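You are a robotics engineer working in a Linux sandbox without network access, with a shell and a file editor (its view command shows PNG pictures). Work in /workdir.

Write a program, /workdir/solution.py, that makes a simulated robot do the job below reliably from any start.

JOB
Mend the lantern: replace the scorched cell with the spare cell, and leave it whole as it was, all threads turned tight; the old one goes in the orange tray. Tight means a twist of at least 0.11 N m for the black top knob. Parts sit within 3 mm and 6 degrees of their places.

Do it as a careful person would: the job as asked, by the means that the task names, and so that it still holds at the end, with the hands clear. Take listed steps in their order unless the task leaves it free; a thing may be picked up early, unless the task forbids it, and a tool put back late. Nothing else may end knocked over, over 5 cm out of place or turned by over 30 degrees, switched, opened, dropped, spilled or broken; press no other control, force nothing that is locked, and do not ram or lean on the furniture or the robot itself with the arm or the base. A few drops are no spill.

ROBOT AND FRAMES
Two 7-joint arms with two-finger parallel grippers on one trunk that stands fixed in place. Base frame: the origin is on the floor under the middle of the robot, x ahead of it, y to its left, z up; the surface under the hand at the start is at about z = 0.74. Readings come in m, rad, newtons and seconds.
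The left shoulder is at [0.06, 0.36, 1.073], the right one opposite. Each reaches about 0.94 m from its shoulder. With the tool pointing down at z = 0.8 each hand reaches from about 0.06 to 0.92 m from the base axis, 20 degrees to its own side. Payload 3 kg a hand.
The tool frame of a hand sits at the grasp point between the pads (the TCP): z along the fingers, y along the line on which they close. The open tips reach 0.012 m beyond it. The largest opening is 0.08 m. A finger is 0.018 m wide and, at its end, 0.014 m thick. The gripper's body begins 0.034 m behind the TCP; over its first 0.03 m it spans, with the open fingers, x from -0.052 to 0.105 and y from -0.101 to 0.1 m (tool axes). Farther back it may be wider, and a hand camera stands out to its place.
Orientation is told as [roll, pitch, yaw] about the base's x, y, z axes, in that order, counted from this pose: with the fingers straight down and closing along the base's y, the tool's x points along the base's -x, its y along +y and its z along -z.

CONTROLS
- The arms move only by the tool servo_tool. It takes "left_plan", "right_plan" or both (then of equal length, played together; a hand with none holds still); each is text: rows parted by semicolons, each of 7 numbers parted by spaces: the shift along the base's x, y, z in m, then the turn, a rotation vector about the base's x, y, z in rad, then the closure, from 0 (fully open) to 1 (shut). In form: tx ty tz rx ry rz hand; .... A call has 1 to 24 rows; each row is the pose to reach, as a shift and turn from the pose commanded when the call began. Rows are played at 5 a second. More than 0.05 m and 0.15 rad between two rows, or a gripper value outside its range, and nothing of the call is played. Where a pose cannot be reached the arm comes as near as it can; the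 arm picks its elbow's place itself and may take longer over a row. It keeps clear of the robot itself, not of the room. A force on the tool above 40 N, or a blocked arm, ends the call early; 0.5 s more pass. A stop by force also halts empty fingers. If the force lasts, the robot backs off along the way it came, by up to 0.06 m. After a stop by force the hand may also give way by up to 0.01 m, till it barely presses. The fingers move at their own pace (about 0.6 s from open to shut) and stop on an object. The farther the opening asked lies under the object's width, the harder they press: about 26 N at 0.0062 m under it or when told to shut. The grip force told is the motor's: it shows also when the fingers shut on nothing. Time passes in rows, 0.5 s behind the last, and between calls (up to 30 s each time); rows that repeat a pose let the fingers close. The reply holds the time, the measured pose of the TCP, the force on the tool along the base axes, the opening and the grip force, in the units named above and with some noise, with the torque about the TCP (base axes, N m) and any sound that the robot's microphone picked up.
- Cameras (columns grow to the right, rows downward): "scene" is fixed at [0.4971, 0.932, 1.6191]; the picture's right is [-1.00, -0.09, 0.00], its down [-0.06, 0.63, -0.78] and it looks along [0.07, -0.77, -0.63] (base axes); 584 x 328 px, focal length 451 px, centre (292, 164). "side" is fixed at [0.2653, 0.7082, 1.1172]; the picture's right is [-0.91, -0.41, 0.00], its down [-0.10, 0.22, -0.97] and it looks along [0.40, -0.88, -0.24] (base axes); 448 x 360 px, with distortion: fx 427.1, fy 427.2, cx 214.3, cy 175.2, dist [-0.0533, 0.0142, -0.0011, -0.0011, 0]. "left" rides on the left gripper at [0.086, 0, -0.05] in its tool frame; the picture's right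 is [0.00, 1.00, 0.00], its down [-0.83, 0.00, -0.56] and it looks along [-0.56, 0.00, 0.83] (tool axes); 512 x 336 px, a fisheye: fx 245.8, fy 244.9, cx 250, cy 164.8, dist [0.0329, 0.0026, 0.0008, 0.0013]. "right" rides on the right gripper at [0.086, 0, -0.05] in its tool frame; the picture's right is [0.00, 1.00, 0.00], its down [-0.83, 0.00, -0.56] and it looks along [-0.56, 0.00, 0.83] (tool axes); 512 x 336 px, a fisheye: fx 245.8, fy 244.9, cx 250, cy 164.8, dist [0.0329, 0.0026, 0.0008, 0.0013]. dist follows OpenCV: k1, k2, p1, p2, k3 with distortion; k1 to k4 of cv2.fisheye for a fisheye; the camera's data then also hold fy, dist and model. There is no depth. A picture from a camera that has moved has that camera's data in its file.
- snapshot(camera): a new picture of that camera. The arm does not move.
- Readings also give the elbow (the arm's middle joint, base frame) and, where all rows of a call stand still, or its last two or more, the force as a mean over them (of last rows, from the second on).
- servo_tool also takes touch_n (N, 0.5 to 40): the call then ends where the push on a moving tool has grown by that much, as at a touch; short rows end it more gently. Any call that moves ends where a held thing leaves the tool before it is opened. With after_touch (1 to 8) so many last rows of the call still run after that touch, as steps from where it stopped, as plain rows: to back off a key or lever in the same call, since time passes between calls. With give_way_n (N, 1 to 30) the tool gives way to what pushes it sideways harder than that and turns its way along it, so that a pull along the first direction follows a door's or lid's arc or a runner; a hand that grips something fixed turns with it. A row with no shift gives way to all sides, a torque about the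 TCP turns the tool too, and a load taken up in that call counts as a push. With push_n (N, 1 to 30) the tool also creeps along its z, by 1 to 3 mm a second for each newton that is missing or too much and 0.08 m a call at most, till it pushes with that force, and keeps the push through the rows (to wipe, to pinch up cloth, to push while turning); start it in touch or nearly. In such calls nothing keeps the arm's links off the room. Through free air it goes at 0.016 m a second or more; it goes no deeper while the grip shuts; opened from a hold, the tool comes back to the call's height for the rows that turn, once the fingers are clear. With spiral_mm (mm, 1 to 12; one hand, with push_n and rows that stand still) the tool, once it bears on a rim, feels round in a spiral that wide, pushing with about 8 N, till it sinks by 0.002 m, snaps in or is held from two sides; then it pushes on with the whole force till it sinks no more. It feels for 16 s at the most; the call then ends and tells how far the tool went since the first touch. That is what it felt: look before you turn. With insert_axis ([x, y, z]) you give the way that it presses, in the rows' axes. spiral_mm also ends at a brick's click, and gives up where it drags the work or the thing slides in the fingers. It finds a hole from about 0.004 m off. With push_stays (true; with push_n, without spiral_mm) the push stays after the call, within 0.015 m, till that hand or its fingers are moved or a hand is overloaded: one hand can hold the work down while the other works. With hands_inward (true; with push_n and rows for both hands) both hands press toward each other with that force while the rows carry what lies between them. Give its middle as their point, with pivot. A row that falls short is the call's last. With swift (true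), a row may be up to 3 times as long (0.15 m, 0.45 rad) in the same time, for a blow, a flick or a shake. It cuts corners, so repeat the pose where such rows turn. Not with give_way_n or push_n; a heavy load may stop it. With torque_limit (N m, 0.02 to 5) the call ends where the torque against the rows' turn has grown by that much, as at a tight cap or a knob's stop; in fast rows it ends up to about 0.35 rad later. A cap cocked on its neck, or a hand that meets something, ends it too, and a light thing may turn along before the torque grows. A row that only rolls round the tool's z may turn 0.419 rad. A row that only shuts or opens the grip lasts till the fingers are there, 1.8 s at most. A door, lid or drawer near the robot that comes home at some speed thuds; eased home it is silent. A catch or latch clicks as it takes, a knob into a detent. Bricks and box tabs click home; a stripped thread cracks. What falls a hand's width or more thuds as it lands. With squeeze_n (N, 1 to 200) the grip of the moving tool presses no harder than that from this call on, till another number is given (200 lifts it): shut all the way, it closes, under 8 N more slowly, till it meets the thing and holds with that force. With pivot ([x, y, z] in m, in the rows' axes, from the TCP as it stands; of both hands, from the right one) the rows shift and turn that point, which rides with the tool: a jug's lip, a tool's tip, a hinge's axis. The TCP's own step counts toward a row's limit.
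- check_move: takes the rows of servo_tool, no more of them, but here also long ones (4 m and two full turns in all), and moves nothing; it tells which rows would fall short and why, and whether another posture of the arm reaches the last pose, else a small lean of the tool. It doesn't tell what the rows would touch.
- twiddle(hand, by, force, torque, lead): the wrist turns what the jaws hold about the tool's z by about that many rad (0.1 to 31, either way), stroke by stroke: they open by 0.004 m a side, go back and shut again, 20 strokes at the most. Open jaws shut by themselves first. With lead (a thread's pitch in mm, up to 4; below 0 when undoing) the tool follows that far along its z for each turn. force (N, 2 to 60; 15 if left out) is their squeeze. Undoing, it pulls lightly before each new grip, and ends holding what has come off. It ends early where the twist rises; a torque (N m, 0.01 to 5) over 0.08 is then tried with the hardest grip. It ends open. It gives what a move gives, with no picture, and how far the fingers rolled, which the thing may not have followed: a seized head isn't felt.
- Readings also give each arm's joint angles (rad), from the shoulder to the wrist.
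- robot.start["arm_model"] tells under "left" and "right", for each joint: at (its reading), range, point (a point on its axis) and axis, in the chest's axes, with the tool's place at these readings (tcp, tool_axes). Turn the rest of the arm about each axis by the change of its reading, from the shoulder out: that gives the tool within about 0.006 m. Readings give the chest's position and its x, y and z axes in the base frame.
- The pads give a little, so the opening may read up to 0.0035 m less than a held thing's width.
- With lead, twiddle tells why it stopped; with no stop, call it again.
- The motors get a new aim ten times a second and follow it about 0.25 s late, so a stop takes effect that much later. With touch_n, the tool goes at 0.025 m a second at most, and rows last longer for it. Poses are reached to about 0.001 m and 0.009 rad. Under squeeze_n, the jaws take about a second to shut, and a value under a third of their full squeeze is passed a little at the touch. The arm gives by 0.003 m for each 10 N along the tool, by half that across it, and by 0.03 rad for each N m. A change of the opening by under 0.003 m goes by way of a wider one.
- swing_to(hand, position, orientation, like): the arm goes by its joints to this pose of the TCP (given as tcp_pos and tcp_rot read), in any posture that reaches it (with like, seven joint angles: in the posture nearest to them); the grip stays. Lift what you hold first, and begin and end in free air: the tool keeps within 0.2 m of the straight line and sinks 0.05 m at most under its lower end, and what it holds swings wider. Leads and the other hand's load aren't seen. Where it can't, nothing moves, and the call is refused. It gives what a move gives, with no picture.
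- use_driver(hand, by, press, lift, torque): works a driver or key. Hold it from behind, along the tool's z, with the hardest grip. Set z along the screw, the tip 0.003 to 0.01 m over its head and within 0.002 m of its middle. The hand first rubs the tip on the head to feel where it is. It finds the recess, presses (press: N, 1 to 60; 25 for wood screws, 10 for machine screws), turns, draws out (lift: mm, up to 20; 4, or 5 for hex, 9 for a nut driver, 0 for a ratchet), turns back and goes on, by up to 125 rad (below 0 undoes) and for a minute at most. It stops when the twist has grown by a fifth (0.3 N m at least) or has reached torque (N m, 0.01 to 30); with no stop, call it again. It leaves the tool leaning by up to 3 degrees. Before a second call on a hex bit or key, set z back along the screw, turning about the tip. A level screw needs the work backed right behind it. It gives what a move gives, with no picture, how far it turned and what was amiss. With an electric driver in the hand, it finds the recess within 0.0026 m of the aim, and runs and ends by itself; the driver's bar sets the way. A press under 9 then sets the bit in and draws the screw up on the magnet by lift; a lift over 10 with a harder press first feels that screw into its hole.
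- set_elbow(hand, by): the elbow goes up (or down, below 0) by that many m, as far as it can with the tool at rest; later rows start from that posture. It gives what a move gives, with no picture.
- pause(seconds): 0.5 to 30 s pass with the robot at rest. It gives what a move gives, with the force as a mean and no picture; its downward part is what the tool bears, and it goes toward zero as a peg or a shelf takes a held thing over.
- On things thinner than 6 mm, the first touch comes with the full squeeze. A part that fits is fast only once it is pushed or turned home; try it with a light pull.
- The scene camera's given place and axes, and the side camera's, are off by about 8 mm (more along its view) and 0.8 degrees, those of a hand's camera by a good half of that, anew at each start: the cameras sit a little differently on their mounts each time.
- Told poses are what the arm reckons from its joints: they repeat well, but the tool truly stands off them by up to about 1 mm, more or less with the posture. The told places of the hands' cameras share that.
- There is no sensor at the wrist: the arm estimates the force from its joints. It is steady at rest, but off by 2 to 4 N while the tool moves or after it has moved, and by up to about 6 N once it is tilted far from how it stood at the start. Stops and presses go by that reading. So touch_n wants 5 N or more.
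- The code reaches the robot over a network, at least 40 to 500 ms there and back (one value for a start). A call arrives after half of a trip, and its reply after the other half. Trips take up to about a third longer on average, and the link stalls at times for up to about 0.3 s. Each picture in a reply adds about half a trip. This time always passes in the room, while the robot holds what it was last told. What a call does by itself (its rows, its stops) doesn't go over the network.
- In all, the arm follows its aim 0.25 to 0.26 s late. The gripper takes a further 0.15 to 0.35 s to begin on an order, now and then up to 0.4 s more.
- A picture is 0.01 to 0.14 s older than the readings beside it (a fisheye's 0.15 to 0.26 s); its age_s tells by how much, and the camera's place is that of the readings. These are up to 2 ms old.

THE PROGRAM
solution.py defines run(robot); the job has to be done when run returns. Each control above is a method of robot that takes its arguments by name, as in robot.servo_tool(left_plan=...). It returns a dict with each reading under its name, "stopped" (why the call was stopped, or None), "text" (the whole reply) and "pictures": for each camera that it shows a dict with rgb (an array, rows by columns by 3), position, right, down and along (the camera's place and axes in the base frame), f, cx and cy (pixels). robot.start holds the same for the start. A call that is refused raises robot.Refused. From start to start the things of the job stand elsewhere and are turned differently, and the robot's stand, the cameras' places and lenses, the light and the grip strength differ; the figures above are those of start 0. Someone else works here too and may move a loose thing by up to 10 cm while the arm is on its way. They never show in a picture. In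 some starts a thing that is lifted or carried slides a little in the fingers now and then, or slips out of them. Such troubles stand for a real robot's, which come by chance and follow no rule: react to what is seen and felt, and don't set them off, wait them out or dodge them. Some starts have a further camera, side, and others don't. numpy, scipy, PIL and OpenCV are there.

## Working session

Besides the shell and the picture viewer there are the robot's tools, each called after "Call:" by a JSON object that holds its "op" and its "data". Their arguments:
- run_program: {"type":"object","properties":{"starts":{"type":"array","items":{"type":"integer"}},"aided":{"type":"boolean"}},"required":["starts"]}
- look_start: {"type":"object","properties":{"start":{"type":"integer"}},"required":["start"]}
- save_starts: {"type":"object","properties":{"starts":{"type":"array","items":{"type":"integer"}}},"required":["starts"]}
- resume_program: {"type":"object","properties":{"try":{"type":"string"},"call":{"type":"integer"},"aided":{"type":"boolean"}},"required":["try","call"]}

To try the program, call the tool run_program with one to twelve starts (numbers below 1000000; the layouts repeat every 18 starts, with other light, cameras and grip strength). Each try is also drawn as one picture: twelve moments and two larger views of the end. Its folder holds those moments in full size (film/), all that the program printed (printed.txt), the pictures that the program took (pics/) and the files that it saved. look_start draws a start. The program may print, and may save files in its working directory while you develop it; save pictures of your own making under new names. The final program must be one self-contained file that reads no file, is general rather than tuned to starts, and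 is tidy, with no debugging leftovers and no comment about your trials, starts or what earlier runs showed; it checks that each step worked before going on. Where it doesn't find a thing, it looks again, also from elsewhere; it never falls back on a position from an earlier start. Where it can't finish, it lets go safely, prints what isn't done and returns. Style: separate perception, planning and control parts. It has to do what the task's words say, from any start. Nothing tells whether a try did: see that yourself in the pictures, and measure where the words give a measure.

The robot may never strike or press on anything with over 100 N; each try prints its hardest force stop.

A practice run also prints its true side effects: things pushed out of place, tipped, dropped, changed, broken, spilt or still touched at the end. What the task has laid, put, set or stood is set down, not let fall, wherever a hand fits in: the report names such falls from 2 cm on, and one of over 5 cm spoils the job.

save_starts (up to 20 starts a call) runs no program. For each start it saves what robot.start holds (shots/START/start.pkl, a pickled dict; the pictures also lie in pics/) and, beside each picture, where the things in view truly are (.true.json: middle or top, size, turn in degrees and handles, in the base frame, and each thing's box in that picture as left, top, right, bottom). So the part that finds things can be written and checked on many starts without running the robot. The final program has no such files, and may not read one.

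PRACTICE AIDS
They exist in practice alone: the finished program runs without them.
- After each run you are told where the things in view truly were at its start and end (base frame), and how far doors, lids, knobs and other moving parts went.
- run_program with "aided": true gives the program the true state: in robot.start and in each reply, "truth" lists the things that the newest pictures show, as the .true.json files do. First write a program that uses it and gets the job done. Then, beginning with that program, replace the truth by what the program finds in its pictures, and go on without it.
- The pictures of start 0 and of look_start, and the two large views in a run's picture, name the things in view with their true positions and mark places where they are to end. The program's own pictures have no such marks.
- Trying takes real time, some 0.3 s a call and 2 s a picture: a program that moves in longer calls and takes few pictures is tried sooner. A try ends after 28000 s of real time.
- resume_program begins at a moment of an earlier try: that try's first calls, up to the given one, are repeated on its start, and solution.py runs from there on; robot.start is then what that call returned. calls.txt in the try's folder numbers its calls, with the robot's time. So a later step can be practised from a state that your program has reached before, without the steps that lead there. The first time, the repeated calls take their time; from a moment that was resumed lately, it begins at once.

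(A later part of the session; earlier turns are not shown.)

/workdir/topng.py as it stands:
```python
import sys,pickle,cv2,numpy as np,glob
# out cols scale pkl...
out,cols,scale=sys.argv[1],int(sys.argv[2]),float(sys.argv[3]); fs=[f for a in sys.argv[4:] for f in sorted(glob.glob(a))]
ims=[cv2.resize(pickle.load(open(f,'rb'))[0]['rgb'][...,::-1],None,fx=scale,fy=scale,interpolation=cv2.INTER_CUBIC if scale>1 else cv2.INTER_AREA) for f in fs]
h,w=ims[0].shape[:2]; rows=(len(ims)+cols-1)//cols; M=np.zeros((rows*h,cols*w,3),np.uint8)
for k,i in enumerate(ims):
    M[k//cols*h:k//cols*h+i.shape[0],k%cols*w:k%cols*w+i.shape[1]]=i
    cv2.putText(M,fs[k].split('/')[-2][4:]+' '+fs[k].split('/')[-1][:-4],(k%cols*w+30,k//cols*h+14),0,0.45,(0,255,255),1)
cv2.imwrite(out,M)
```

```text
truly, at the end (base frame, m): green lantern foot middle [0.764, -0.178, 0.806], turned -71.0 degrees; spare cell middle [0.757, -0.208, 0.786], turned -175.0 degrees; lantern hood middle [0.773, -0.202, 0.809], turned -73.0 degrees; black top knob middle [0.772, -0.203, 0.874], turned 159.0 degrees; scorched cell middle [0.84, 0.04, 0.753], turned 118.0 degrees; scrap top [0.83, 0.024, 0.744], turned -90.0 degrees; spare cell stand middle [0.796, -0.315, 0.752], turned -123.0 degrees; lantern leaflet middle [0.979, -0.287, 0.873], turned -80.0 degrees; orange tray middle [0.83, 0.024, 0.754], turned -90.0 degrees; copper link middle [0.505, 0.6, 0.745], turned -90.0 degrees; black terminal lug middle [0.58, 0.604, 0.76], turned -90.0 degrees
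71.0
   REACH [ 0.7727 -0.2026  0.8795]
   B 3.890217305856925 [-0.12  0.01  0.14] [-0.6 -1.3  4. ]
t517 c244 p080 tight2 w=0.0280 F=[-0.6 -1.3  4. ]  knob [0.772, -0.203, 0.874] yaw 159.0 tilt 0 inhand [-0.9 -0.2  5.5] foot [ 0.7725 -0.2026] yaw -71.0
   REACH [ 0.7727 -0.2026  0.8795]
   B 3.890217305856925 [-0.1   0.02  0.18] [-0.3 -1.3  3.9]
t518 c245 p081 tight3 w=0.0280 F=[-0.3 -1.3  3.9]  knob [0.772, -0.203, 0.874] yaw 159.0 tilt 0 inhand [-0.9 -0.2  5.5] foot [ 0.7725 -0.2026] yaw -71.0
   REACH [ 0.7727 -0.2026  0.8795]
   B 3.890217305856925 [-0.12  0.    0.19] [-0.1 -1.3  3.9]
t520 c246 p082 tight4 w=0.0280 F=[-0.1 -1.3  3.9]  knob [0.772, -0.203, 0.874] yaw 159.0 tilt 0 inhand [-0.9 -0.2  5.5] foot [ 0.7725 -0.2026] yaw -71.0
   REACH [ 0.7727 -0.2026  0.8795]
   B 3.890217305856925 [-0.12  0.03  0.21] [ 0.  -1.   3.6]
t521 c247 p083 tight5 w=0.0280 F=[ 0.  -1.   3.6]  knob [0.772, -0.203, 0.874] yaw 159.0 tilt 0 inhand [-0.9 -0.2  5.5] foot [ 0.7725 -0.2026] yaw -71.0
   REACH [ 0.7727 -0.2026  0.8795]
   B 3.890185307179587 [-0.09  0.03  0.22] [ 0.  -1.1  3.7]
t522 c248 p084 tight6 w=0.0280 F=[ 0.  -1.1  3.7]  knob [0.772, -0.203, 0.874] yaw 159.0 tilt 0 inhand [-0.9 -0.2  5.5] foot [ 0.7725 -0.2026] yaw -71.0
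   REACH [ 0.7727 -0.2026  0.8795]
   B 3.890185307179587 [-0.07  0.    0.22] [-0.1 -0.9  3.9]
t524 c249 p085 tight7 w=0.0280 F=[-0.1 -0.9  3.9]  knob [0.772, -0.203, 0.874] yaw 159.0 tilt 0 inhand [-0.9 -0.2  5.5] foot [ 0.7725 -0.2026] yaw -71.0
   REACH [ 0.7727 -0.2026  0.8795]
   B 3.890185307179587 [-0.08 -0.02  0.25] [-0.1 -1.1  3.8]
t525 c250 p086 tight8 w=0.0280 F=[-0.1 -1.1  3.8]  knob [0.772, -0.203, 0.874] yaw 159.0 tilt 0 inhand [-0.9 -0.2  5.5] foot [ 0.7725 -0.2026] yaw -71.0
   REACH [ 0.7727 -0.2026  0.8795]
   B 3.890185307179587 [-0.1  -0.03  0.21] [-0.2 -1.   3.7]
t526 c251 p087 tight9 w=0.0280 F=[-0.2 -1.   3.7]  knob [0.772, -0.203, 0.874] yaw 159.0 tilt 0 inhand [-0.9 -0.2  5.5] foot [ 0.7725 -0.2026] yaw -71.0
   REACH [ 0.7718 -0.2004  0.9219]
t530 c253 p088 done w=0.0599 F=[ 1.5 -0.4 -0.3]  knob [0.772, -0.203, 0.874] yaw 159.0 tilt 0 inhand [-2.2  2.  47.9] foot [ 0.7725 -0.2026] yaw -71.0
   REACH [ 0.7709 -0.1997  0.9218]
   REACH [ 0.7702 -0.1999  0.9215]
   REACH [ 0.7702 -0.1999  0.9224]
   REACH [ 0.7688 -0.1997  0.9224]
   REACH [ 0.7688 -0.1997  0.9225]
   REACH [ 0.7687 -0.1997  0.9224]
   REACH [ 0.7679 -0.2001  0.9225]
   REACH [ 0.7675 -0.1992  0.9224]
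t539 c261 p089 end w=0.0599 F=[0.5 0.4 0.2]

start 10: the program ran to its end; ended at 576 s after 349 calls; force stops 0; side effects: none; picture: runs/015_start10/film.png
truly, at the start (base frame, m): green lantern foot middle [0.675, -0.201, 0.806], turned -101.0 degrees; spare cell middle [0.762, -0.278, 0.772], turned -125.0 degrees; lantern hood middle [0.669, -0.226, 0.809], turned -101.0 degrees; black top knob middle [0.669, -0.226, 0.874], turned -101.0 degrees; scrap top [0.83, -0.026, 0.744], turned -90.0 degrees
truly, at the end (base frame, m): green lantern foot middle [0.673, -0.203, 0.806], turned -110.0 degrees; spare cell middle [0.647, -0.222, 0.786], turned 135.0 degrees; lantern hood middle [0.665, -0.227, 0.809], turned -116.0 degrees; black top knob middle [0.664, -0.227, 0.874], turned 133.0 degrees; scorched cell middle [0.829, -0.027, 0.753], turned 113.0 degrees; scrap top [0.83, -0.026, 0.744], turned -90.0 degrees; spare cell stand middle [0.73, -0.476, 0.752], turned -90.0 degrees; lantern leaflet middle [0.938, -0.352, 0.873], turned -84.0 degrees; orange tray middle [0.83, -0.026, 0.754], turned -90.0 degrees; copper link middle [0.505, 0.55, 0.745], turned -90.0 degrees; black terminal lug middle [0.58, 0.554, 0.76], turned -90.0 degrees; copper link middle [0.505, 0.66, 0.745], turned -90.0 degrees
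.1] foot [ 0.6641 -0.2274] yaw -110.0
   REACH [ 0.6643 -0.227   0.8791]
   B 3.7051813071769204 [ 0.32 -0.08  0.07] [ 0.5 -0.2  4.1]
t549 c242 p080 tight2 w=0.0277 F=[ 0.5 -0.2  4.1]  knob [0.664, -0.227, 0.874] yaw 133.0 tilt 0 inhand [-0.3 -0.2  5.1] foot [ 0.6641 -0.2274] yaw -110.0
   REACH [ 0.6643 -0.227   0.8791]
   B 3.7051813071769204 [ 0.28 -0.05  0.07] [ 0.6 -0.2  3.8]
t551 c243 p081 tight3 w=0.0277 F=[ 0.6 -0.2  3.8]  knob [0.664, -0.227, 0.874] yaw 133.0 tilt 0 inhand [-0.3 -0.2  5.1] foot [ 0.6641 -0.2274] yaw -110.0
   REACH [ 0.6643 -0.227   0.8791]
   B 3.7051813071769204 [ 0.28 -0.07  0.08] [ 0.6 -0.3  3.9]
t553 c244 p082 tight4 w=0.0277 F=[ 0.6 -0.3  3.9]  knob [0.664, -0.227, 0.874] yaw 133.0 tilt 0 inhand [-0.3 -0.2  5.1] foot [ 0.6641 -0.2274] yaw -110.0
   REACH [ 0.6643 -0.227   0.8791]
   B 3.7051813071769204 [ 0.26 -0.09  0.11] [0.4 0.  3.8]
t554 c245 p083 tight5 w=0.0277 F=[0.4 0.  3.8]  knob [0.664, -0.227, 0.874] yaw 133.0 tilt 0 inhand [-0.3 -0.2  5.1] foot [ 0.6641 -0.2274] yaw -110.0
   REACH [ 0.6643 -0.227   0.8791]
   B 3.7051813071769204 [ 0.27 -0.07  0.1 ] [0.6 0.  3.8]
t556 c246 p084 tight6 w=0.0277 F=[0.6 0.  3.8]  knob [0.664, -0.227, 0.874] yaw 133.0 tilt 0 inhand [-0.3 -0.2  5.1] foot [ 0.6641 -0.2274] yaw -110.0
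   REACH [ 0.6643 -0.227   0.8791]
   B 3.7051813071769204 [ 0.27 -0.05  0.09] [ 0.6 -0.1  3.9]
t557 c247 p085 tight7 w=0.0277 F=[ 0.6 -0.1  3.9]  knob [0.664, -0.227, 0.874] yaw 133.0 tilt 0 inhand [-0.3 -0.2  5.1] foot [ 0.6641 -0.2274] yaw -110.0
   REACH [ 0.6643 -0.227   0.8791]
   B 3.7051813071769204 [ 0.25 -0.04  0.07] [0.5 0.  4.1]
t559 c248 p086 tight8 w=0.0277 F=[0.5 0.  4.1]  knob [0.664, -0.227, 0.874] yaw 133.0 tilt 0 inhand [-0.3 -0.2  5.1] foot [ 0.6641 -0.2274] yaw -110.0
   REACH [ 0.6643 -0.227   0.8791]
   B 3.7051813071769204 [ 0.23 -0.06  0.07] [ 0.6 -0.1  3.8]
t560 c249 p087 tight9 w=0.0277 F=[ 0.6 -0.1  3.8]  knob [0.664, -0.227, 0.874] yaw 133.0 tilt 0 inhand [-0.3 -0.2  5.1] foot [ 0.6641 -0.2274] yaw -110.0
t564 c251 p088 done w=0.0598 F=[-1.9 -1.   0.1]  knob [0.664, -0.227, 0.874] yaw 133.0 tilt 0 inhand [ 0.1  0.4 63.6] foot [ 0.6641 -0.2274] yaw -110.0
   REACH [ 0.6637 -0.2273  0.9373]
   REACH [ 0.662  -0.228   0.9375]
   REACH [ 0.6614 -0.2272  0.9373]
   REACH [ 0.6604 -0.2293  0.9374]
   REACH [ 0.6575 -0.2313  0.9386]
   REACH [ 0.6565 -0.2321  0.9393]
   REACH [ 0.6554 -0.2309  0.9383]
   REACH [ 0.6539 -0.2324  0.9393]
t576 c259 p089 end w=0.0598 F=[ 0.  -0.1 -0.9]

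start 11: the program ran to its end; ended at 677 s after 379 calls; force stops 0; side effects: none; picture: runs/015_start11/film.png
truly, at the start (base frame, m): green lantern foot middle [0.668, -0.003, 0.806], turned -93.0 degrees; spare cell middle [0.718, -0.109, 0.772], turned -9.0 degrees; lantern hood middle [0.667, -0.029, 0.809], turned -93.0 degrees; black top knob middle [0.667, -0.029, 0.874], turned -93.0 degrees; scrap top [0.83, 0.174, 0.744], turned -90.0 degrees; orange tray middle [0.83, 0.174, 0.754], turned -90.0 degrees; spare cell stand middle [0.73, -0.276, 0.752], turned -90.0 degrees
truly, at the end (base frame, m): green lantern foot middle [0.679, -0.005, 0.806], turned -115.0 degrees; purple cell middle [0.67, -0.045, 0.786], turned -115.0 degrees; purple cell middle [0.682, -0.018, 0.786], turned -115.0 degrees; spare cell middle [0.653, -0.021, 0.786], turned -104.0 degrees; white lamp deck middle [0.668, -0.028, 0.836], turned -114.0 degrees; lantern hood middle [0.668, -0.027, 0.809], turned -116.0 degrees; black top knob middle [0.668, -0.028, 0.874], turned 139.0 degrees; scorched cell middle [0.832, 0.173, 0.753], turned 76.0 degrees; scrap top [0.83, 0.174, 0.744], turned -90.0 degrees; lantern leaflet middle [0.927, -0.131, 0.873], turned -86.0 degrees; spare cell stand middle [0.73, -0.276, 0.752], turned -90.0 degrees; orange tray middle [0.83, 0.174, 0.754], turned -90.0 degrees
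H [ 0.6675 -0.029   0.8794]
   B 4.098185307179586 [ 0.17  0.03 -0.05] [ 0.  -2.8  2.7]
t648 c266 p086 tight2 w=0.0280 F=[ 0.  -2.8  2.7]  knob [0.667, -0.028, 0.875] yaw 139.0 tilt 1 inhand [ 0.5 -1.   4.4] foot [ 0.668  -0.0286] yaw -115.0
   REACH [ 0.6675 -0.0289  0.8794]
   B 4.098185307179586 [ 0.16  0.06 -0.08] [ 0.3 -2.9  3. ]
t650 c267 p087 tight3 w=0.0280 F=[ 0.3 -2.9  3. ]  knob [0.667, -0.028, 0.875] yaw 139.0 tilt 1 inhand [ 0.4 -0.9  4.4] foot [ 0.668  -0.0286] yaw -115.0
   REACH [ 0.6674 -0.0288  0.8794]
   B 4.098185307179586 [ 0.14  0.01 -0.06] [ 0.4 -2.9  3.4]
t651 c268 p088 tight4 w=0.0280 F=[ 0.4 -2.9  3.4]  knob [0.667, -0.028, 0.875] yaw 139.0 tilt 1 inhand [ 0.4 -0.8  4.4] foot [ 0.668  -0.0286] yaw -115.0
   REACH [ 0.6675 -0.0287  0.8794]
   B 4.098185307179586 [ 0.13  0.02 -0.06] [ 0.6 -2.8  3.6]
t653 c269 p089 tight5 w=0.0280 F=[ 0.6 -2.8  3.6]  knob [0.667, -0.028, 0.875] yaw 139.0 tilt 1 inhand [ 0.2 -0.8  4.4] foot [ 0.668  -0.0286] yaw -115.0
   REACH [ 0.6675 -0.0287  0.8794]
   B 4.098185307179586 [ 0.11  0.02 -0.06] [ 0.5 -2.7  3.7]
t655 c270 p090 tight6 w=0.0280 F=[ 0.5 -2.7  3.7]  knob [0.667, -0.028, 0.875] yaw 139.0 tilt 0 inhand [ 0.2 -0.8  4.4] foot [ 0.668  -0.0286] yaw -115.0
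   REACH [ 0.6675 -0.0286  0.8794]
   B 4.098185307179586 [ 0.12  0.05 -0.05] [ 0.7 -2.4  3.7]
t657 c271 p091 tight7 w=0.0280 F=[ 0.7 -2.4  3.7]  knob [0.667, -0.028, 0.875] yaw 139.0 tilt 0 inhand [ 0.2 -0.8  4.4] foot [ 0.668  -0.0286] yaw -115.0
   REACH [ 0.6675 -0.0286  0.8794]
   B 4.098185307179586 [ 0.1   0.05 -0.07] [ 0.7 -2.4  3.7]
t659 c272 p092 tight8 w=0.0280 F=[ 0.7 -2.4  3.7]  knob [0.667, -0.028, 0.874] yaw 139.0 tilt 0 inhand [ 0.1 -0.8  5.4] foot [ 0.668  -0.0286] yaw -115.0
   REACH [ 0.6675 -0.0286  0.8794]
   B 4.098185307179586 [ 0.11  0.04 -0.06] [ 0.9 -2.4  3.5]
t661 c273 p093 tight9 w=0.0280 F=[ 0.9 -2.4  3.5]  knob [0.667, -0.028, 0.874] yaw 139.0 tilt 0 inhand [ 0.1 -0.8  5.4] foot [ 0.668  -0.0286] yaw -115.0
   REACH [ 0.6664 -0.0272  0.9277]
t664 c275 p094 done w=0.0602 F=[-0.2  0.2  1.1]  knob [0.668, -0.028, 0.874] yaw 139.0 tilt 0 inhand [-0.4  1.8 53.7] foot [ 0.668  -0.0286] yaw -115.0
   REACH [ 0.6653 -0.0262  0.9275]
   REACH [ 0.665  -0.0269  0.9276]
   REACH [ 0.6641 -0.0268  0.9277]
   REACH [ 0.6622 -0.0272  0.9275]
   REACH [ 0.6622 -0.0274  0.9275]
   REACH [ 0.6611 -0.027   0.9274]
   REACH [ 0.661  -0.0279  0.9274]
   REACH [ 0.6599 -0.0279  0.9276]
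t676 c283 p095 end w=0.0602 F=[-0.1 -0.5 -0.3]

start 12: the program ran to its end; ended at 480 s after 334 calls; force stops 0; side effects: none; picture: runs/015_start12/film.png
truly, at the start (base frame, m): green lantern foot middle [0.636, -0.143, 0.806], turned -68.0 degrees; spare cell middle [0.781, -0.258, 0.772], turned -94.0 degrees; lantern hood middle [0.646, -0.167, 0.809], turned -68.0 degrees; black top knob middle [0.646, -0.167, 0.874], turned -68.0 degrees; scrap top [0.865, -0.095, 0.744], turned 179.0 degrees; spare cell stand middle [0.78, -0.376, 0.752], turned -90.0 degrees
truly, at the end (base frame, m): green lantern foot middle [0.639, -0.145, 0.806], turned -71.0 degrees; spare cell middle [0.632, -0.175, 0.786], turned -125.0 degrees; lantern hood middle [0.649, -0.169, 0.809], turned -73.0 degrees; black top knob middle [0.648, -0.169, 0.874], turned 164.0 degrees; scorched cell middle [0.893, -0.074, 0.753], turned 106.0 degrees; scrap top [0.865, -0.095, 0.744], turned 178.0 degrees; orange tray middle [0.865, -0.095, 0.754], turned 178.0 degrees; spare cell stand middle [0.78, -0.376, 0.752], turned -90.0 degrees; lantern leaflet middle [1.05, -0.207, 0.873], turned -88.0 degrees; copper link middle [0.555, 0.65, 0.745], turned -90.0 degrees
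3  5.5] foot [ 0.6475 -0.1696] yaw -71.0
   REACH [ 0.6481 -0.1693  0.8795]
   B 3.8012053072029173 [0.   0.23 0.08] [ 1.1 -0.7  3.6]
t460 c227 p080 tight2 w=0.0280 F=[ 1.1 -0.7  3.6]  knob [0.648, -0.169, 0.874] yaw 164.0 tilt 0 inhand [ 0.1 -0.3  5.5] foot [ 0.6475 -0.1696] yaw -71.0
   REACH [ 0.6481 -0.1693  0.8795]
   B 3.8012053072029173 [-0.06  0.19  0.07] [ 1.1 -0.4  3.5]
t462 c228 p081 tight3 w=0.0280 F=[ 1.1 -0.4  3.5]  knob [0.648, -0.169, 0.874] yaw 164.0 tilt 0 inhand [ 0.1 -0.3  5.5] foot [ 0.6475 -0.1696] yaw -71.0
   REACH [ 0.6481 -0.1693  0.8795]
   B 3.8012053072029173 [-0.07  0.2   0.08] [ 1.  -0.6  3.4]
t463 c229 p082 tight4 w=0.0280 F=[ 1.  -0.6  3.4]  knob [0.648, -0.169, 0.874] yaw 164.0 tilt 0 inhand [ 0.1 -0.3  5.5] foot [ 0.6475 -0.1696] yaw -71.0
   REACH [ 0.6481 -0.1693  0.8795]
   B 3.8012053072029173 [-0.06  0.23  0.09] [ 1.  -0.6  3.4]
t464 c230 p083 tight5 w=0.0280 F=[ 1.  -0.6  3.4]  knob [0.648, -0.169, 0.874] yaw 164.0 tilt 0 inhand [ 0.1 -0.3  5.5] foot [ 0.6475 -0.1696] yaw -71.0
   REACH [ 0.6481 -0.1693  0.8795]
   B 3.8012053072029173 [-0.07  0.17  0.06] [ 0.8 -0.5  3.6]
t465 c231 p084 tight6 w=0.0280 F=[ 0.8 -0.5  3.6]  knob [0.648, -0.169, 0.874] yaw 164.0 tilt 0 inhand [ 0.1 -0.3  5.5] foot [ 0.6475 -0.1696] yaw -71.0
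   REACH [ 0.6481 -0.1693  0.8795]
   B 3.8012053072029173 [-0.07  0.21  0.03] [ 1.  -0.2  3.7]
t466 c232 p085 tight7 w=0.0280 F=[ 1.  -0.2  3.7]  knob [0.648, -0.169, 0.874] yaw 164.0 tilt 0 inhand [ 0.1 -0.3  5.5] foot [ 0.6475 -0.1696] yaw -71.0
   REACH [ 0.6481 -0.1693  0.8795]
   B 3.8012053072029173 [-0.08  0.17  0.04] [ 1.  -0.3  3.5]
t467 c233 p086 tight8 w=0.0280 F=[ 1.  -0.3  3.5]  knob [0.648, -0.169, 0.874] yaw 164.0 tilt 0 inhand [ 0.1 -0.3  5.5] foot [ 0.6475 -0.1696] yaw -71.0
   REACH [ 0.6481 -0.1693  0.8795]
   B 3.8012053072029173 [-0.14  0.18  0.01] [0.9 0.1 3.5]
t468 c234 p087 tight9 w=0.0280 F=[0.9 0.1 3.5]  knob [0.648, -0.169, 0.874] yaw 164.0 tilt 0 inhand [ 0.1 -0.3  5.5] foot [ 0.6475 -0.1696] yaw -71.0
t471 c236 p088 done w=0.0599 F=[1.7 0.3 0.4]  knob [0.648, -0.169, 0.874] yaw 164.0 tilt 0 inhand [ 0.1  0.1 64. ] foot [ 0.6475 -0.1696] yaw -71.0
   REACH [ 0.6452 -0.1691  0.9381]
   REACH [ 0.6453 -0.1692  0.938 ]
   REACH [ 0.6439 -0.1695  0.9382]
   REACH [ 0.6439 -0.1694  0.9383]
   REACH [ 0.6427 -0.1697  0.9384]
   REACH [ 0.6423 -0.1689  0.9384]
   REACH [ 0.6407 -0.1714  0.9387]
   REACH [ 0.6392 -0.1745  0.9398]
t480 c244 p089 end w=0.0599 F=[ 0.2 -0.3  1.5]

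start 13: the program ran to its end; ended at 581 s after 363 calls; force stops 0; side effects: none; picture: runs/015_start13/film.png
truly, at the start (base frame, m): green lantern foot middle [0.736, -0.012, 0.806], turned -56.0 degrees; spare cell middle [0.759, -0.19, 0.772], turned 156.0 degrees; lantern hood middle [0.751, -0.033, 0.809], turned -56.0 degrees; black top knob middle [0.751, -0.033, 0.874], turned -56.0 degrees; scrap top [0.83, 0.174, 0.744], turned -90.0 degrees; spare cell stand middle [0.73, -0.276, 0.752], turned -90.0 degrees; lantern leaflet middle [0.982, -0.129, 0.873], turned -82.0 degrees
truly, at the end (base frame, m): green lantern foot middle [0.739, -0.013, 0.806], turned -61.0 degrees; purple cell middle [0.766, -0.044, 0.786], turned -61.0 degrees; purple cell middle [0.752, -0.019, 0.786], turned -61.0 degrees; spare cell middle [0.737, -0.044, 0.786], turned 165.0 degrees; lantern hood middle [0.752, -0.035, 0.809], turned -63.0 degrees; black top knob middle [0.751, -0.036, 0.874], turned 176.0 degrees; scorched cell middle [0.831, 0.173, 0.753], turned 76.0 degrees; scrap top [0.83, 0.174, 0.744], turned -90.0 degrees; lantern leaflet middle [0.982, -0.129, 0.873], turned -82.0 degrees; orange tray middle [0.83, 0.174, 0.754], turned -90.0 degrees; spare cell stand middle [0.73, -0.276, 0.752], turned -90.0 degrees
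 REACH [ 0.752  -0.035   0.8797]
   B 4.21017530720792 [-0.14 -0.18 -0.07] [-1.  -0.2  2.4]
t557 c250 p086 tight2 w=0.0279 F=[-1.  -0.2  2.4]  knob [0.752, -0.036, 0.875] yaw 176.0 tilt 1 inhand [-0.9  0.5  4.7] foot [ 0.7516 -0.0357] yaw -61.0
   REACH [ 0.752  -0.035   0.8797]
   B 4.210165307156255 [-0.18 -0.22 -0.07] [-1.  -0.1  2.3]
t559 c251 p087 tight3 w=0.0279 F=[-1.  -0.1  2.3]  knob [0.752, -0.036, 0.875] yaw 176.0 tilt 1 inhand [-0.9  0.5  4.7] foot [ 0.7516 -0.0357] yaw -61.0
   REACH [ 0.752  -0.035   0.8797]
   B 4.210165307156255 [-0.15 -0.24 -0.09] [-0.9 -0.3  2.5]
t560 c252 p088 tight4 w=0.0279 F=[-0.9 -0.3  2.5]  knob [0.752, -0.036, 0.875] yaw 176.0 tilt 1 inhand [-0.9  0.5  4.7] foot [ 0.7516 -0.0357] yaw -61.0
   REACH [ 0.752  -0.035   0.8797]
   B 4.2101573072589265 [-0.17 -0.22 -0.1 ] [-0.8 -0.1  2.4]
t561 c253 p089 tight5 w=0.0279 F=[-0.8 -0.1  2.4]  knob [0.752, -0.036, 0.875] yaw 176.0 tilt 1 inhand [-0.9  0.5  4.7] foot [ 0.7516 -0.0357] yaw -61.0
   REACH [ 0.752  -0.035   0.8797]
   B 4.2101573072589265 [-0.17 -0.25 -0.09] [-0.7 -0.2  2.3]
t563 c254 p090 tight6 w=0.0279 F=[-0.7 -0.2  2.3]  knob [0.752, -0.036, 0.875] yaw 176.0 tilt 1 inhand [-0.9  0.5  4.7] foot [ 0.7516 -0.0357] yaw -61.0
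   REACH [ 0.7521 -0.035   0.8797]
   B 4.2101573072589265 [-0.16 -0.27 -0.06] [-0.8 -0.3  2.5]
t564 c255 p091 tight7 w=0.0279 F=[-0.8 -0.3  2.5]  knob [0.753, -0.036, 0.875] yaw 176.0 tilt 1 inhand [-0.5  1.3  4.7] foot [ 0.7516 -0.0357] yaw -61.0
   REACH [ 0.7521 -0.035   0.8797]
   B 4.2101573072589265 [-0.16 -0.28 -0.08] [-0.7  0.   2.4]
t566 c256 p092 tight8 w=0.0279 F=[-0.7  0.   2.4]  knob [0.753, -0.036, 0.875] yaw 176.0 tilt 1 inhand [-0.5  1.3  4.7] foot [ 0.7516 -0.0357] yaw -61.0
   REACH [ 0.7521 -0.035   0.8797]
   B 4.2101573072589265 [-0.19 -0.31 -0.08] [-0.6 -0.2  2.7]
t567 c257 p093 tight9 w=0.0279 F=[-0.6 -0.2  2.7]  knob [0.753, -0.036, 0.875] yaw 176.0 tilt 1 inhand [-0.5  1.3  4.7] foot [ 0.7516 -0.0357] yaw -61.0
   REACH [ 0.7515 -0.035   0.9089]
t570 c259 p094 done w=0.0600 F=[-0.4  0.6 -0.8]  knob [0.751, -0.036, 0.874] yaw 176.0 tilt 0 inhand [-1.4  0.2 34.9] foot [ 0.7516 -0.0357] yaw -61.0
   REACH [ 0.7498 -0.0349  0.9091]
   REACH [ 0.7477 -0.0347  0.9105]
   REACH [ 0.7462 -0.0343  0.9103]
   REACH [ 0.7441 -0.0333  0.9104]
   REACH [ 0.742  -0.033   0.9108]
   REACH [ 0.7399 -0.0325  0.9115]
   REACH [ 0.7376 -0.0316  0.9118]
   REACH [ 0.7357 -0.0306  0.9119]
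t580 c267 p095 end w=0.0600 F=[ 2.8 -0.5 -0.6]

start 14: the program ran to its end; ended at 262 s after 157 calls; force stops 0; side effects: none; picture: runs/015_start14/film.png
truly, at the start (base frame, m): green lantern foot middle [0.658, -0.155, 0.806], turned -27.0 degrees; spare cell middle [0.554, -0.297, 0.772], turned -169.0 degrees; lantern hood middle [0.681, -0.166, 0.809], turned -27.0 degrees; black top knob middle [0.681, -0.166, 0.874], turned -27.0 degrees; scrap top [0.83, 0.074, 0.744], turned -90.0 degrees; orange tray middle [0.83, 0.074, 0.754], turned -90.0 degrees; spare cell stand middle [0.73, -0.376, 0.752], turned -90.0 degrees
truly, at the end (base frame, m): green lantern foot middle [0.657, -0.158, 0.806], turned -24.0 degrees; purple cell middle [0.698, -0.166, 0.786], turned -23.0 degrees; purple cell middle [0.671, -0.154, 0.786], turned -23.0 degrees; spare cell middle [0.554, -0.299, 0.772], turned -171.0 degrees; white lamp deck middle [0.48, -0.2, 0.757], turned -23.0 degrees; lantern hood middle [0.6, -0.419, 0.795], turned -23.0 degrees; black top knob middle [0.541, -0.06, 0.75], turned 13.0 degrees; scorched cell middle [0.832, 0.076, 0.753], turned 119.0 degrees; scrap top [0.83, 0.074, 0.744], turned -90.0 degrees; spare cell stand middle [0.73, -0.376, 0.752], turned -90.0 degrees; copper link middle [0.505, 0.65, 0.745], turned -90.0 degrees; black terminal lug middle [0.58, 0.654, 0.76], turned -90.0 degrees
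13, 0.008, 0.953] yaw -60.0 tilt 32 inhand [10.   0.  26.4] tray [0.83, 0.074, 0.754] yaw -90.0 tilt 0 inhand [-123.9   -0.3  225.6]
t224 c96 p036 tray_over w=0.0174 F=[ 1.1 -1.2  2.6]  old [0.829, 0.073, 0.856] yaw 119.0 tilt 66 inhand [ 8.3 -0.3 26.4] tray [0.83, 0.074, 0.754] yaw -90.0 tilt 0 inhand [-53.7  -0.5 107.4]
   touch stopped in row 7 (right hand): the force on the tool changed by as much as was asked; the commanded pose now lies on the row's line, as far along as the tool got [0.809  0.0632 0.7809]
t227 c98 p037 tray_down w=0.0174 F=[ 1.  -2.   2.5]  old [0.829, 0.075, 0.765] yaw 119.0 tilt 66 inhand [ 8.4 -0.5 26.9]
   MOVED scorched cell [0.829, 0.075, 0.765] [0.832, 0.076, 0.753] 119.0
t231 c100 p038 tray_done w=0.0304 F=[ 1.8 -1.5  2.8]  old [0.832, 0.076, 0.753] yaw 119.0 tilt 90 inhand [-52.   -0.4 110. ]
az spare (np.float64(0.03), np.float64(0.03462182695625308), np.float64(3.141592653589793))
t250 c105 p039 spare_hover w=0.0504 F=[-0.1 -0.9  0. ]  spare [0.554, -0.297, 0.772] yaw -169.0 tilt 0 inhand [15.7  0.2 81. ] foot [ 0.6808 -0.1686] yaw -24.0
t252 c107 p040 spare_around w=0.0504 F=[ 2.  -1.   1.2]  spare [0.554, -0.297, 0.772] yaw -169.0 tilt 0 inhand [11.   0.1 23.2]
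t255 c108 p041 spare_gripped w=0.0174 F=[ 1.8 -1.1  1. ]  spare [0.554, -0.297, 0.773] yaw -169.0 tilt 0 inhand [10.5 -0.  22.4]
DROPPED at spare_lifted [ 0.5495 -0.2969  0.8375]  spare [0.554, -0.299, 0.772] yaw -171.0 tilt 0 inhand [33.8 -1.8 56.3]
   STOPPED stopped in row 1 (right hand): the held thing left the tool; the commanded pose is now the measured one [ 0.5495 -0.297   0.8376]
t260 c111 p043 lost0 w=0.0798 F=[ 1.  -1.2  1.2]  knob [0.541, -0.06, 0.75] yaw 13.0 tilt 0 inhand [  7.8 236.2  87.6] hood [0.6, -0.419, 0.795] yaw -23.0 tilt 0 inhand [ -50.3 -122.9   42.4] deck [0.48, -0.2, 0.757] yaw -23.0 tilt 0 inhand [69.1 96.3 80.9] old [0.832, 0.076, 0.753] yaw 119.0 tilt 90 inhand [-283.5  371.6   83.5] spare [0.554, -0.299, 0.772] yaw -171.0 tilt 0 inhand [-4.7 -2.8 65.6] foot [ 0.6808 -0.1686] yaw -24.0
t261 c112 p044 lost1 w=0.0798 F=[ 0.7 -0.1 -1. ]  knob [0.541, -0.06, 0.75] yaw 13.0 tilt 0 inhand [-70.  238.6  86.6] hood [0.6, -0.419, 0.795] yaw -23.0 tilt 0 inhand [-131.6 -120.1   43.1] deck [0.48, -0.2, 0.757] yaw -23.0 tilt 0 inhand [-10.   98.2  80. ] old [0.832, 0.076, 0.753] yaw 119.0 tilt 90 inhand [-360.   376.7   83.6] spare [0.554, -0.299, 0.772] yaw -171.0 tilt 0 inhand [-84.7  -0.3  65.6] foot [ 0.6808 -0.1686] yaw -24.0
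STOP dropped
```

```bash
cd /workdir; for s in 1 2 3 4 6 7 8 10 11 12 13 14; do echo "== $s $(stat -c %y runs/015_start$s/p001* | cut -c12-19) $(stat -c %y runs/015_start$s/printed.txt | cut -c12-19) $(grep SCORCH runs/015_start$s/printed.txt | cut -c1-18)"; grep -E '^   A |^t[0-9]+ c[0-9]+ p[0-9]+ A|insert|STOPPED|SOUND|MOVED (green|orange|spare cell stand)' runs/015_start$s/printed.txt | sed 's/F=\[[^]]*\] *knob \[[^]]*\]//; s/inhand.*foot \[[^]]*\]/foot/; s/stopped in row//; s/; the commanded pose.*measured one//' | grep -v 'insert.*(0, 0) True h -\?[01]\.' | cut -c1-130; done
```

```text
== 1 14:26:40 14:37:06 SCORCHED at 269.20
   insert knob (0, 0) True h 5.5 xy [-0.3 -0.2] [-0.1 -0.9  1.2]
   A False 5.58618130717692 [-0.01  0.38 -0.04] [-0.9  2.3  5.9]
t465 c184 p073 A0 w=0.0274  yaw 156.0 tilt 0 foot yaw -77.0
   A False 4.052185307179586 [-0.01 -0.09  0.05] [-0.3  0.9  7.3]
t482 c194 p074 A1 w=0.0274  yaw 156.0 tilt 0 foot yaw -77.0
   A False 4.0541973071835855 [0.04 0.18 0.02] [-1.3 -0.7  8.7]
t494 c202 p075 A2 w=0.0275  yaw 156.0 tilt 0 foot yaw -77.0
   A False 4.054205307292918 [0.07 0.12 0.04] [-0.1 -0.3  6.2]
t505 c211 p076 A3 w=0.0274  yaw 156.0 tilt 0 foot yaw -77.0
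== 2 14:26:38 14:36:29 SCORCHED at 270.54
   insert knob (0, 0) True h 6.3 xy [0.2 0.1] [2.3 1.4 0.8]
   MOVED green lantern foot [0.721, -0.123, 0.806] [0.726, -0.127, 0.806] -145.0
   A False 5.588185307179586 [-0.26  0.15 -0.02] [0.2 4.1 5.1]
t447 c216 p079 A0 w=0.0280  yaw 116.0 tilt 0 foot yaw -153.0
   STOPPED  4 (right hand): the force on the tool passed its limit at 40 N (the readings are from after the stop) [ 0.7047 -0.1528
   A False 3.902203306960585 [-0.16  0.21 -0.04] [-0.8  0.9  7.4]
t461 c226 p080 A1 w=0.0276  yaw 118.0 tilt 0 foot yaw -153.0
   A False 3.9121853071795862 [-0.16  0.   -0.09] [-1.4  0.3  6.4]
t470 c234 p081 A2 w=0.0277  yaw 118.0 tilt 0 foot yaw -153.0
   A False 3.904199307083919 [-0.1   0.25 -0.12] [ 0.6 -0.3  5. ]
t477 c241 p082 A3 w=0.0277  yaw 118.0 tilt 0 foot yaw -153.0
== 3 14:26:10 14:36:43 SCORCHED at 270.59
   insert knob (0, 0) True h 5.9 xy [-0.2  0.5] [ 0.8 -0.2 -0.6]
   A False 5.5871853071795865 [-0.26  0.08 -0.12] [-0.3  1.2  4.2]
t481 c209 p079 A0 w=0.0278  yaw 87.0 tilt 0 foot yaw -135.0
   A False 3.8781853071795864 [-0.18  0.01  0.03] [-2.4  1.7  6.7]
t494 c217 p080 A1 w=0.0272  yaw 87.0 tilt 0 foot yaw -135.0
   A False 3.8781813071769196 [-0.17 -0.13  0.1 ] [-2.8  1.   5. ]
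t504 c225 p081 A2 w=0.0272  yaw 87.0 tilt 0 foot yaw -135.0
   A False 3.869185307179586 [0.04 0.13 0.1 ] [-1.4  0.6  4.5]
t512 c232 p082 A3 w=0.0272  yaw 87.0 tilt 0 foot yaw -135.0
== 4 14:26:41 14:31:29 SCORCHED at 270.81
   SOUND ['heard: thud']
   STOPPED  14 (left hand): the held thing left the tool [0.7046 0.192  0.9798]
== 6 14:26:11 14:31:19 SCORCHED at 269.58
   SOUND ['heard: thud, thud']
   STOPPED  16 (left hand): the held thing left the tool [0.7115 0.1612 0.9805]
== 7 14:25:47 14:36:54 SCORCHED at 267.53
   insert knob (0, 0) True h 6.3 xy [ 0.1 -0.2] [-0.4 -1.3  1.1]
   A False 5.5871853071795865 [ 0.18 -0.27  0.14] [-3.7 -3.3  3.9]
t485 c191 p073 A0 w=0.0277  yaw 130.0 tilt 0 foot yaw -104.0
   A False 4.0231853071795864 [ 0.44 -0.13  0.14] [-2.3 -0.7  5.4]
t502 c201 p074 A1 w=0.0277  yaw 130.0 tilt 0 foot yaw -104.0
   A False 4.016136306779448 [ 0.3  -0.12  0.05] [-2.9  1.2  6.6]
t514 c210 p075 A2 w=0.0277  yaw 130.0 tilt 0 foot yaw -104.0
   A False 4.016201307222252 [0.28 0.04 0.07] [-0.4 -1.   6.3]
t527 c219 p076 A3 w=0.0277  yaw 130.0 tilt 0 foot yaw -104.0
== 8 14:26:40 14:36:39 SCORCHED at 270.30
   STOPPED  4 (right hand): the arm was blocked (forearm on something outside) [0.8106 0.014  0.8166]
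   insert knob (0, 0) True h 5.5 xy [ 0.1 -1. ] [ 0.4 -1.7 -0.3]
   A False 5.590188307176087 [-0.07  0.23  0.04] [ 0.8 -2.4  4.2]
t465 c205 p073 A0 w=0.0274  yaw 159.0 tilt 0 foot yaw -71.0
   A False 3.899205307202917 [0.02 0.2  0.1 ] [-1.8 -0.7  6.9]
t481 c215 p074 A1 w=0.0280  yaw 159.0 tilt 0 foot yaw -71.0
   A False 3.8902133063022535 [ 0.   -0.08  0.13] [-2.5 -0.7  4.9]
t492 c224 p075 A2 w=0.0277  yaw 158.0 tilt 0 foot yaw -71.0
   A False 3.890185307179587 [-0.08 -0.05  0.13] [-1.8  0.1  4.4]
t503 c233 p076 A3 w=0.0280  yaw 158.0 tilt 0 foot yaw -71.0
== 10 14:25:48 14:37:18 SCORCHED at 269.45
   insert knob (0, 0) True h 5.9 xy [ 0.3 -0. ] [-0.7 -1.2  0.6]
   A False 5.588215307249579 [ 0.13 -0.19 -0.34] [ 1.5 -1.6  4.1]
t495 c205 p073 A0 w=0.0277  yaw 131.0 tilt 0 foot yaw -109.0
   A False 3.707185307179586 [ 0.13  0.1  -0.31] [0.1 0.4 5.3]
t513 c215 p074 A1 w=0.0279  yaw 131.0 tilt 0 foot yaw -109.0
   A False 3.7051853071795864 [ 0.42 -0.05 -0.22] [ 0.7 -2.8  5.6]
t524 c224 p075 A2 w=0.0279  yaw 133.0 tilt 0 foot yaw -110.0
   A False 3.7051853071795864 [ 0.12  0.1  -0.12] [-0.5 -0.4  5.7]
t536 c233 p076 A3 w=0.0279  yaw 133.0 tilt 0 foot yaw -110.0
== 11 14:26:15 14:37:57 SCORCHED at 267.55
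   insert knob (0, 0) True h 5.6 xy [0.5 0.4] [1.2 0.6 1.4]
   A False 5.585189307182253 [-0.14  0.05  0.06] [-2.3 -0.9  5.4]
t585 c227 p079 A0 w=0.0283  yaw 139.0 tilt 0 foot yaw -115.0
   A False 4.099185307179586 [-0.06  0.19  0.1 ] [0.4 0.3 6.4]
t602 c237 p080 A1 w=0.0280  yaw 139.0 tilt 0 foot yaw -115.0
   A False 4.098194307061086 [-0.15  0.2  -0.01] [1.  0.  6.4]
t615 c246 p081 A2 w=0.0280  yaw 139.0 tilt 0 foot yaw -115.0
   A False 4.100121309568984 [ 0.04  0.35 -0.01] [ 0.4 -1.6  7.8]
t629 c255 p082 A3 w=0.0280  yaw 139.0 tilt 0 foot yaw -115.0
== 12 14:25:47 14:36:08 SCORCHED at 270.95
   STOPPED  4 (right hand): the arm was blocked (forearm on something outside) [ 0.8465 -0.1002  0.8353]
   insert knob (0, 0) True h 6.5 xy [0.5 0.1] [ 1.  -1.1  0.7]
   A False 5.584189307182253 [-0.14  0.16  0.  ] [-1.7 -1.9  6.2]
t417 c192 p073 A0 w=0.0280  yaw 164.0 tilt 0 foot yaw -71.0
   A False 3.801197307225585 [-0.09  0.18  0.07] [-2.4  0.5  7.8]
t431 c201 p074 A1 w=0.0280  yaw 164.0 tilt 0 foot yaw -71.0
   A False 3.801197307225586 [ 0.12  0.22 -0.1 ] [-0.6 -0.9  7.2]
t440 c209 p075 A2 w=0.0280  yaw 164.0 tilt 0 foot yaw -71.0
   A False 3.801161306955587 [-0.1   0.16 -0.02] [-0.4  0.3  7.3]
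t448 c216 p076 A3 w=0.0280  yaw 164.0 tilt 0 foot yaw -71.0
== 13 14:25:46 14:37:18 SCORCHED at 269.88
   insert knob (0, 0) True h 6.3 xy [0.5 0.2] [ 0.6 -0.3  0. ]
   A False 5.583179307180586 [-0.1   0.15 -0.11] [ 3.2 -2.5  1.7]
t507 c212 p079 A0 w=0.0276  yaw 178.0 tilt 0 foot yaw -61.0
   A False 4.210177307142253 [0.05 0.   0.23] [-1.2 -1.6  5.1]
t522 c222 p080 A1 w=0.0279  yaw 178.0 tilt 0 foot yaw -61.0
   A False 4.210195307151253 [-0.01 -0.3   0.08] [-2.4 -1.3  6.5]
t532 c231 p081 A2 w=0.0281  yaw 177.0 tilt 1 foot yaw -61.0
   A False 4.210200307162085 [-0.22 -0.11  0.09] [-0.6 -0.9  4.8]
t543 c239 p082 A3 w=0.0279  yaw 177.0 tilt 1 foot yaw -61.0
== 14 14:26:11 14:31:21 SCORCHED at 270.35
   STOPPED  1 (right hand): the held thing left the tool [ 0.5495 -0.297   0.8376]
```

```bash
cd /workdir && python - <<'E'
import re,glob
for d in sorted(glob.glob('runs/01[45]_*'),key=lambda s:int(s.split('start')[1])):
    out=[];ref=None
    for l in open(d+'/printed.txt'):
        m=re.match(r't\d+ c\d+ p\d+ (\w+) w=([\d.]+) F=\[[^]]*\]\s+(\w+) \[([^]]*)\] yaw \S+ tilt (\d+) inhand \[([^]]*)\]',l)
        if l.startswith('   MOVED') and 'scorched' not in l and 'foot' not in l:
            a,b=[[float(v) for v in x.split(',')] for x in re.findall(r'\[([^]]*)\]',l)]
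            if abs(a[2]-b[2])<.003: out.append(l.strip())
        if not m: continue
        n,w,k,c,t,ih=m.groups(); ih=[float(v) for v in ih.split()]
        if n.endswith('gripped') or n=='un_last': ref=ih; continue
        if any(n.endswith(e) for e in('lifted','lifted2','carried','near','over','over2','look','pull')) and ref:
            e=[round(a-b,1) for a,b in zip(ih,ref)]
            if max(map(abs,e))>1.4: out.append(f'{n} {e} tilt {t} w {w}')
    print(d[5:],'|'.join(out))
E
grep -E 'spot' runs/015_start8/printed.txt runs/015_start12/printed.txt | sed 's/np.float64([^)]*),//g'; grep -E 'p03[3-9]|p04[01]' runs/015_start4/printed.txt | cut -c1-150| tail -3;  python topng.py v/a.png 4 0.9 'runs/015_start4/p03[6-9]*' 'runs/015_start4/p04*' 'runs/015_start14/p03[4-9]*' 'runs/015_start14/p04[0-2]*'
```

```text
014_start0 hood_hover [0.6, 0.1, 85.1] tilt 0 w 0.0799|deck_hover [0.0, 0.4, 16.3] tilt 0 w 0.0799|old_hover [15.9, 0.9, 74.3] tilt 0 w 0.0316|old_hover [4.9, -0.6, 59.7] tilt 0 w 0.0500|spare_hover [4.8, 0.0, 59.2] tilt 0 w 0.0494|deck_hover [-10.6, 0.5, 35.2] tilt 0 w 0.0799|hood_hover [0.1, 0.4, 83.3] tilt 0 w 0.0797|knob_hover [-0.3, 0.1, 15.3] tilt 0 w 0.0799
015_start1 hood_hover [-0.4, -0.1, 84.2] tilt 0 w 0.0796|deck_hover [0.1, 0.8, 16.4] tilt 0 w 0.0796|old_hover [14.5, 1.0, 73.1] tilt 0 w 0.0320|spare_hover [5.0, 0.0, 58.0] tilt 0 w 0.0502|deck_hover [-10.7, -0.3, 34.1] tilt 0 w 0.0797|hood_hover [0.8, -0.2, 82.4] tilt 0 w 0.0799|knob_hover [-0.7, -0.5, 15.6] tilt 0 w 0.0796
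015_start2 knob_lifted [-0.1, -1.9, -0.2] tilt 1 w 0.0278|knob_carried [-0.2, -2.1, 0.4] tilt 1 w 0.0278|hood_hover [-0.7, -1.1, 84.3] tilt 0 w 0.0798|deck_hover [-0.6, 0.3, 17.3] tilt 0 w 0.0797|old_hover [14.5, 1.4, 73.9] tilt 0 w 0.0323|old_hover [4.0, 0.8, 58.1] tilt 0 w 0.0500|spare_hover [4.3, -0.1, 58.5] tilt 0 w 0.0496|spare_over [-1.5, -0.4, 0.5] tilt 0 w 0.0176|deck_hover [-11.7, 0.4, 34.6] tilt 0 w 0.0798|hood_hover [-0.6, 0.1, 83.0] tilt 0 w 0.0800|knob_hover [0.7, 0.9, 14.3] tilt 0 w 0.0797|knob_over [1.2, 2.4, -0.2] tilt 0 w 0.0277
015_start3 hood_hover [-1.4, -0.2, 84.5] tilt 0 w 0.0800|deck_hover [-0.4, 0.5, 15.8] tilt 0 w 0.0797|old_hover [15.3, 0.5, 73.9] tilt 0 w 0.0326|old_hover [5.3, -0.5, 57.5] tilt 0 w 0.0499|spare_hover [3.6, 0.4, 59.5] tilt 0 w 0.0506|deck_hover [-10.3, 0.2, 34.2] tilt 0 w 0.0797|hood_hover [0.4, -0.5, 82.7] tilt 0 w 0.0800|knob_hover [-1.2, 1.6, 14.4] tilt 0 w 0.0800
015_start4 hood_hover [-1.7, -1.0, 85.0] tilt 0 w 0.0799|deck_hover [-0.1, -0.2, 17.1] tilt 0 w 0.0799|old_hover [15.0, 0.5, 73.8] tilt 0 w 0.0322|old_hover [5.6, -0.4, 58.5] tilt 0 w 0.0499
015_start6 hood_hover [0.1, -0.6, 84.2] tilt 0 w 0.0799|deck_hover [0.3, -0.5, 16.2] tilt 0 w 0.0799|old_hover [16.8, 0.8, 73.7] tilt 0 w 0.0320|old_hover [5.0, 0.2, 59.6] tilt 0 w 0.0502
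015_start7 knob_lifted [-2.0, -1.2, -0.6] tilt 0 w 0.0277|hood_hover [-0.2, -1.1, 85.2] tilt 0 w 0.0795|deck_hover [0.1, 0.4, 16.8] tilt 0 w 0.0801|old_hover [16.1, 1.5, 75.3] tilt 0 w 0.0325|spare_hover [4.9, -0.3, 58.0] tilt 0 w 0.0504|deck_hover [-10.7, 1.9, 34.6] tilt 0 w 0.0801|hood_hover [-0.5, 0.9, 83.2] tilt 0 w 0.0801|knob_hover [0.4, 0.4, 14.3] tilt 0 w 0.0801
015_start8 hood_hover [-0.7, 0.3, 85.7] tilt 0 w 0.0795|deck_hover [-0.8, -0.4, 17.7] tilt 0 w 0.0795|old_hover [15.4, -0.8, 75.0] tilt 0 w 0.0319|tray_over [1.5, 0.4, -0.4] tilt 73 w 0.0174|spare_hover [5.1, -0.2, 58.2] tilt 0 w 0.0504|deck_hover [-11.4, -0.7, 33.5] tilt 0 w 0.0798|hood_hover [0.0, -0.1, 82.1] tilt 0 w 0.0801|knob_hover [0.4, 0.0, 14.7] tilt 0 w 0.0801
014_start9 hood_hover [0.7, 1.3, 84.1] tilt 0 w 0.0800|deck_hover [0.4, -0.1, 17.4] tilt 0 w 0.0795|old_hover [14.5, -1.4, 73.4] tilt 0 w 0.0322|spare_hover [5.6, -0.8, 58.8] tilt 0 w 0.0494|deck_hover [-10.4, 0.3, 34.2] tilt 0 w 0.0798|hood_hover [-39.5, 84.2, 83.0] tilt 1 w 0.0800|knob_hover [0.1, 0.3, 15.4] tilt 0 w 0.0797
015_start10 hood_hover [0.2, 0.5, 85.8] tilt 0 w 0.0796|deck_hover [-0.7, -0.1, 16.3] tilt 0 w 0.0799|old_hover [14.8, 2.0, 73.8] tilt 0 w 0.0324|spare_hover [4.6, 0.1, 59.7] tilt 0 w 0.0497|deck_hover [-9.8, -0.1, 33.4] tilt 0 w 0.0799|hood_hover [1.0, -0.2, 82.7] tilt 0 w 0.0799|knob_hover [0.9, 0.8, 14.5] tilt 0 w 0.0799
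015_start11 knob_lifted [-1.5, -1.5, 0.1] tilt 1 w 0.0277|knob_carried [-1.8, -1.2, 0.3] tilt 1 w 0.0277|hood_hover [-1.0, -0.4, 84.3] tilt 0 w 0.0798|deck_hover [-0.4, -0.4, 17.2] tilt 0 w 0.0798|old_hover [15.7, 0.6, 73.7] tilt 0 w 0.0316|old_hover [4.4, -0.1, 58.4] tilt 0 w 0.0501|tray_over [1.6, -0.6, 0.2] tilt 73 w 0.0174|spare_hover [3.6, -0.8, 59.3] tilt 0 w 0.0504|deck_hover [-9.8, 1.5, 33.4] tilt 0 w 0.0801|hood_hover [0.6, 0.4, 83.9] tilt 0 w 0.0795|knob_hover [0.2, -0.2, 14.9] tilt 0 w 0.0798
015_start12 knob_lifted [0.6, 0.5, 2.6] tilt 0 w 0.0277|knob_carried [0.2, -0.2, 2.8] tilt 0 w 0.0277|hood_hover [0.7, 0.9, 83.1] tilt 0 w 0.0795|deck_hover [-1.2, 0.0, 17.5] tilt 0 w 0.0801|old_hover [15.1, 0.5, 73.9] tilt 0 w 0.0322|spare_hover [4.4, 0.0, 58.5] tilt 0 w 0.0504|deck_hover [-10.1, -0.4, 34.8] tilt 0 w 0.0795|hood_hover [0.1, 0.1, 81.9] tilt 0 w 0.0801|knob_hover [-0.2, -0.2, 14.8] tilt 0 w 0.0801
015_start13 hood_hover [0.8, 0.3, 85.3] tilt 0 w 0.0800|deck_hover [0.3, 0.6, 16.3] tilt 0 w 0.0794|old_hover [15.4, 0.5, 73.1] tilt 0 w 0.0321|old_hover [4.8, 0.9, 58.5] tilt 0 w 0.0500|spare_hover [5.8, -0.6, 59.9] tilt 0 w 0.0503|deck_hover [-11.2, 0.6, 34.9] tilt 0 w 0.0800|hood_hover [-0.1, 1.0, 82.8] tilt 0 w 0.0800|hood_lifted2 [0.2, -0.2, 5.8] tilt 0 w 0.0515|hood_over [-0.7, -0.1, 5.0] tilt 0 w 0.0515|hood_over2 [0.2, -0.9, 5.9] tilt 0 w 0.0515|knob_hover [0.2, -0.2, 14.9] tilt 0 w 0.0800
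015_start14 hood_hover [0.3, -0.3, 84.7] tilt 0 w 0.0796|deck_hover [-0.7, 0.1, 17.1] tilt 0 w 0.0800|old_hover [15.2, -0.4, 73.5] tilt 0 w 0.0320|tray_look [0.3, 0.0, 3.5] tilt 32 w 0.0174|tray_over [-1.4, -0.3, 3.5] tilt 66 w 0.0174|spare_hover [6.0, 0.2, 58.1] tilt 0 w 0.0504
runs/015_start8/printed.txt:spot knob (  array([ 0.62 , -0.28 ,  0.755]))
runs/015_start8/printed.txt:spot hood (  array([ 0.6  , -0.08 ,  0.835]))
runs/015_start8/printed.txt:spot deck (  array([ 0.7  , -0.44 ,  0.764]))
runs/015_start12/printed.txt:spot knob (  array([ 0.54 , -0.3  ,  0.755]))
runs/015_start12/printed.txt:spot hood (  array([0.54 , 0.02 , 0.835]))
runs/015_start12/printed.txt:spot deck (  array([ 0.62 , -0.36 ,  0.764]))
t243 c107 p038 old_around w=0.0499 F=[-1.5 -0.2 -0.1]  old [0.565, -0.16, 0.772] yaw -90.0 tilt 0 inhand [11.4  0.2 23.4]
t245 c108 p039 old_gripped w=0.0175 F=[-1.5 -0.6  0. ]  old [0.565, -0.16, 0.772] yaw -90.0 tilt 0 inhand [11.4  0.1 23.4]
t247 c109 p040 old_lifted w=0.0175 F=[-1.1 -2.6 -1.2]  old [0.565, -0.16, 0.813] yaw -90.0 tilt 0 inhand [10.6 -0.1 23. ]
```

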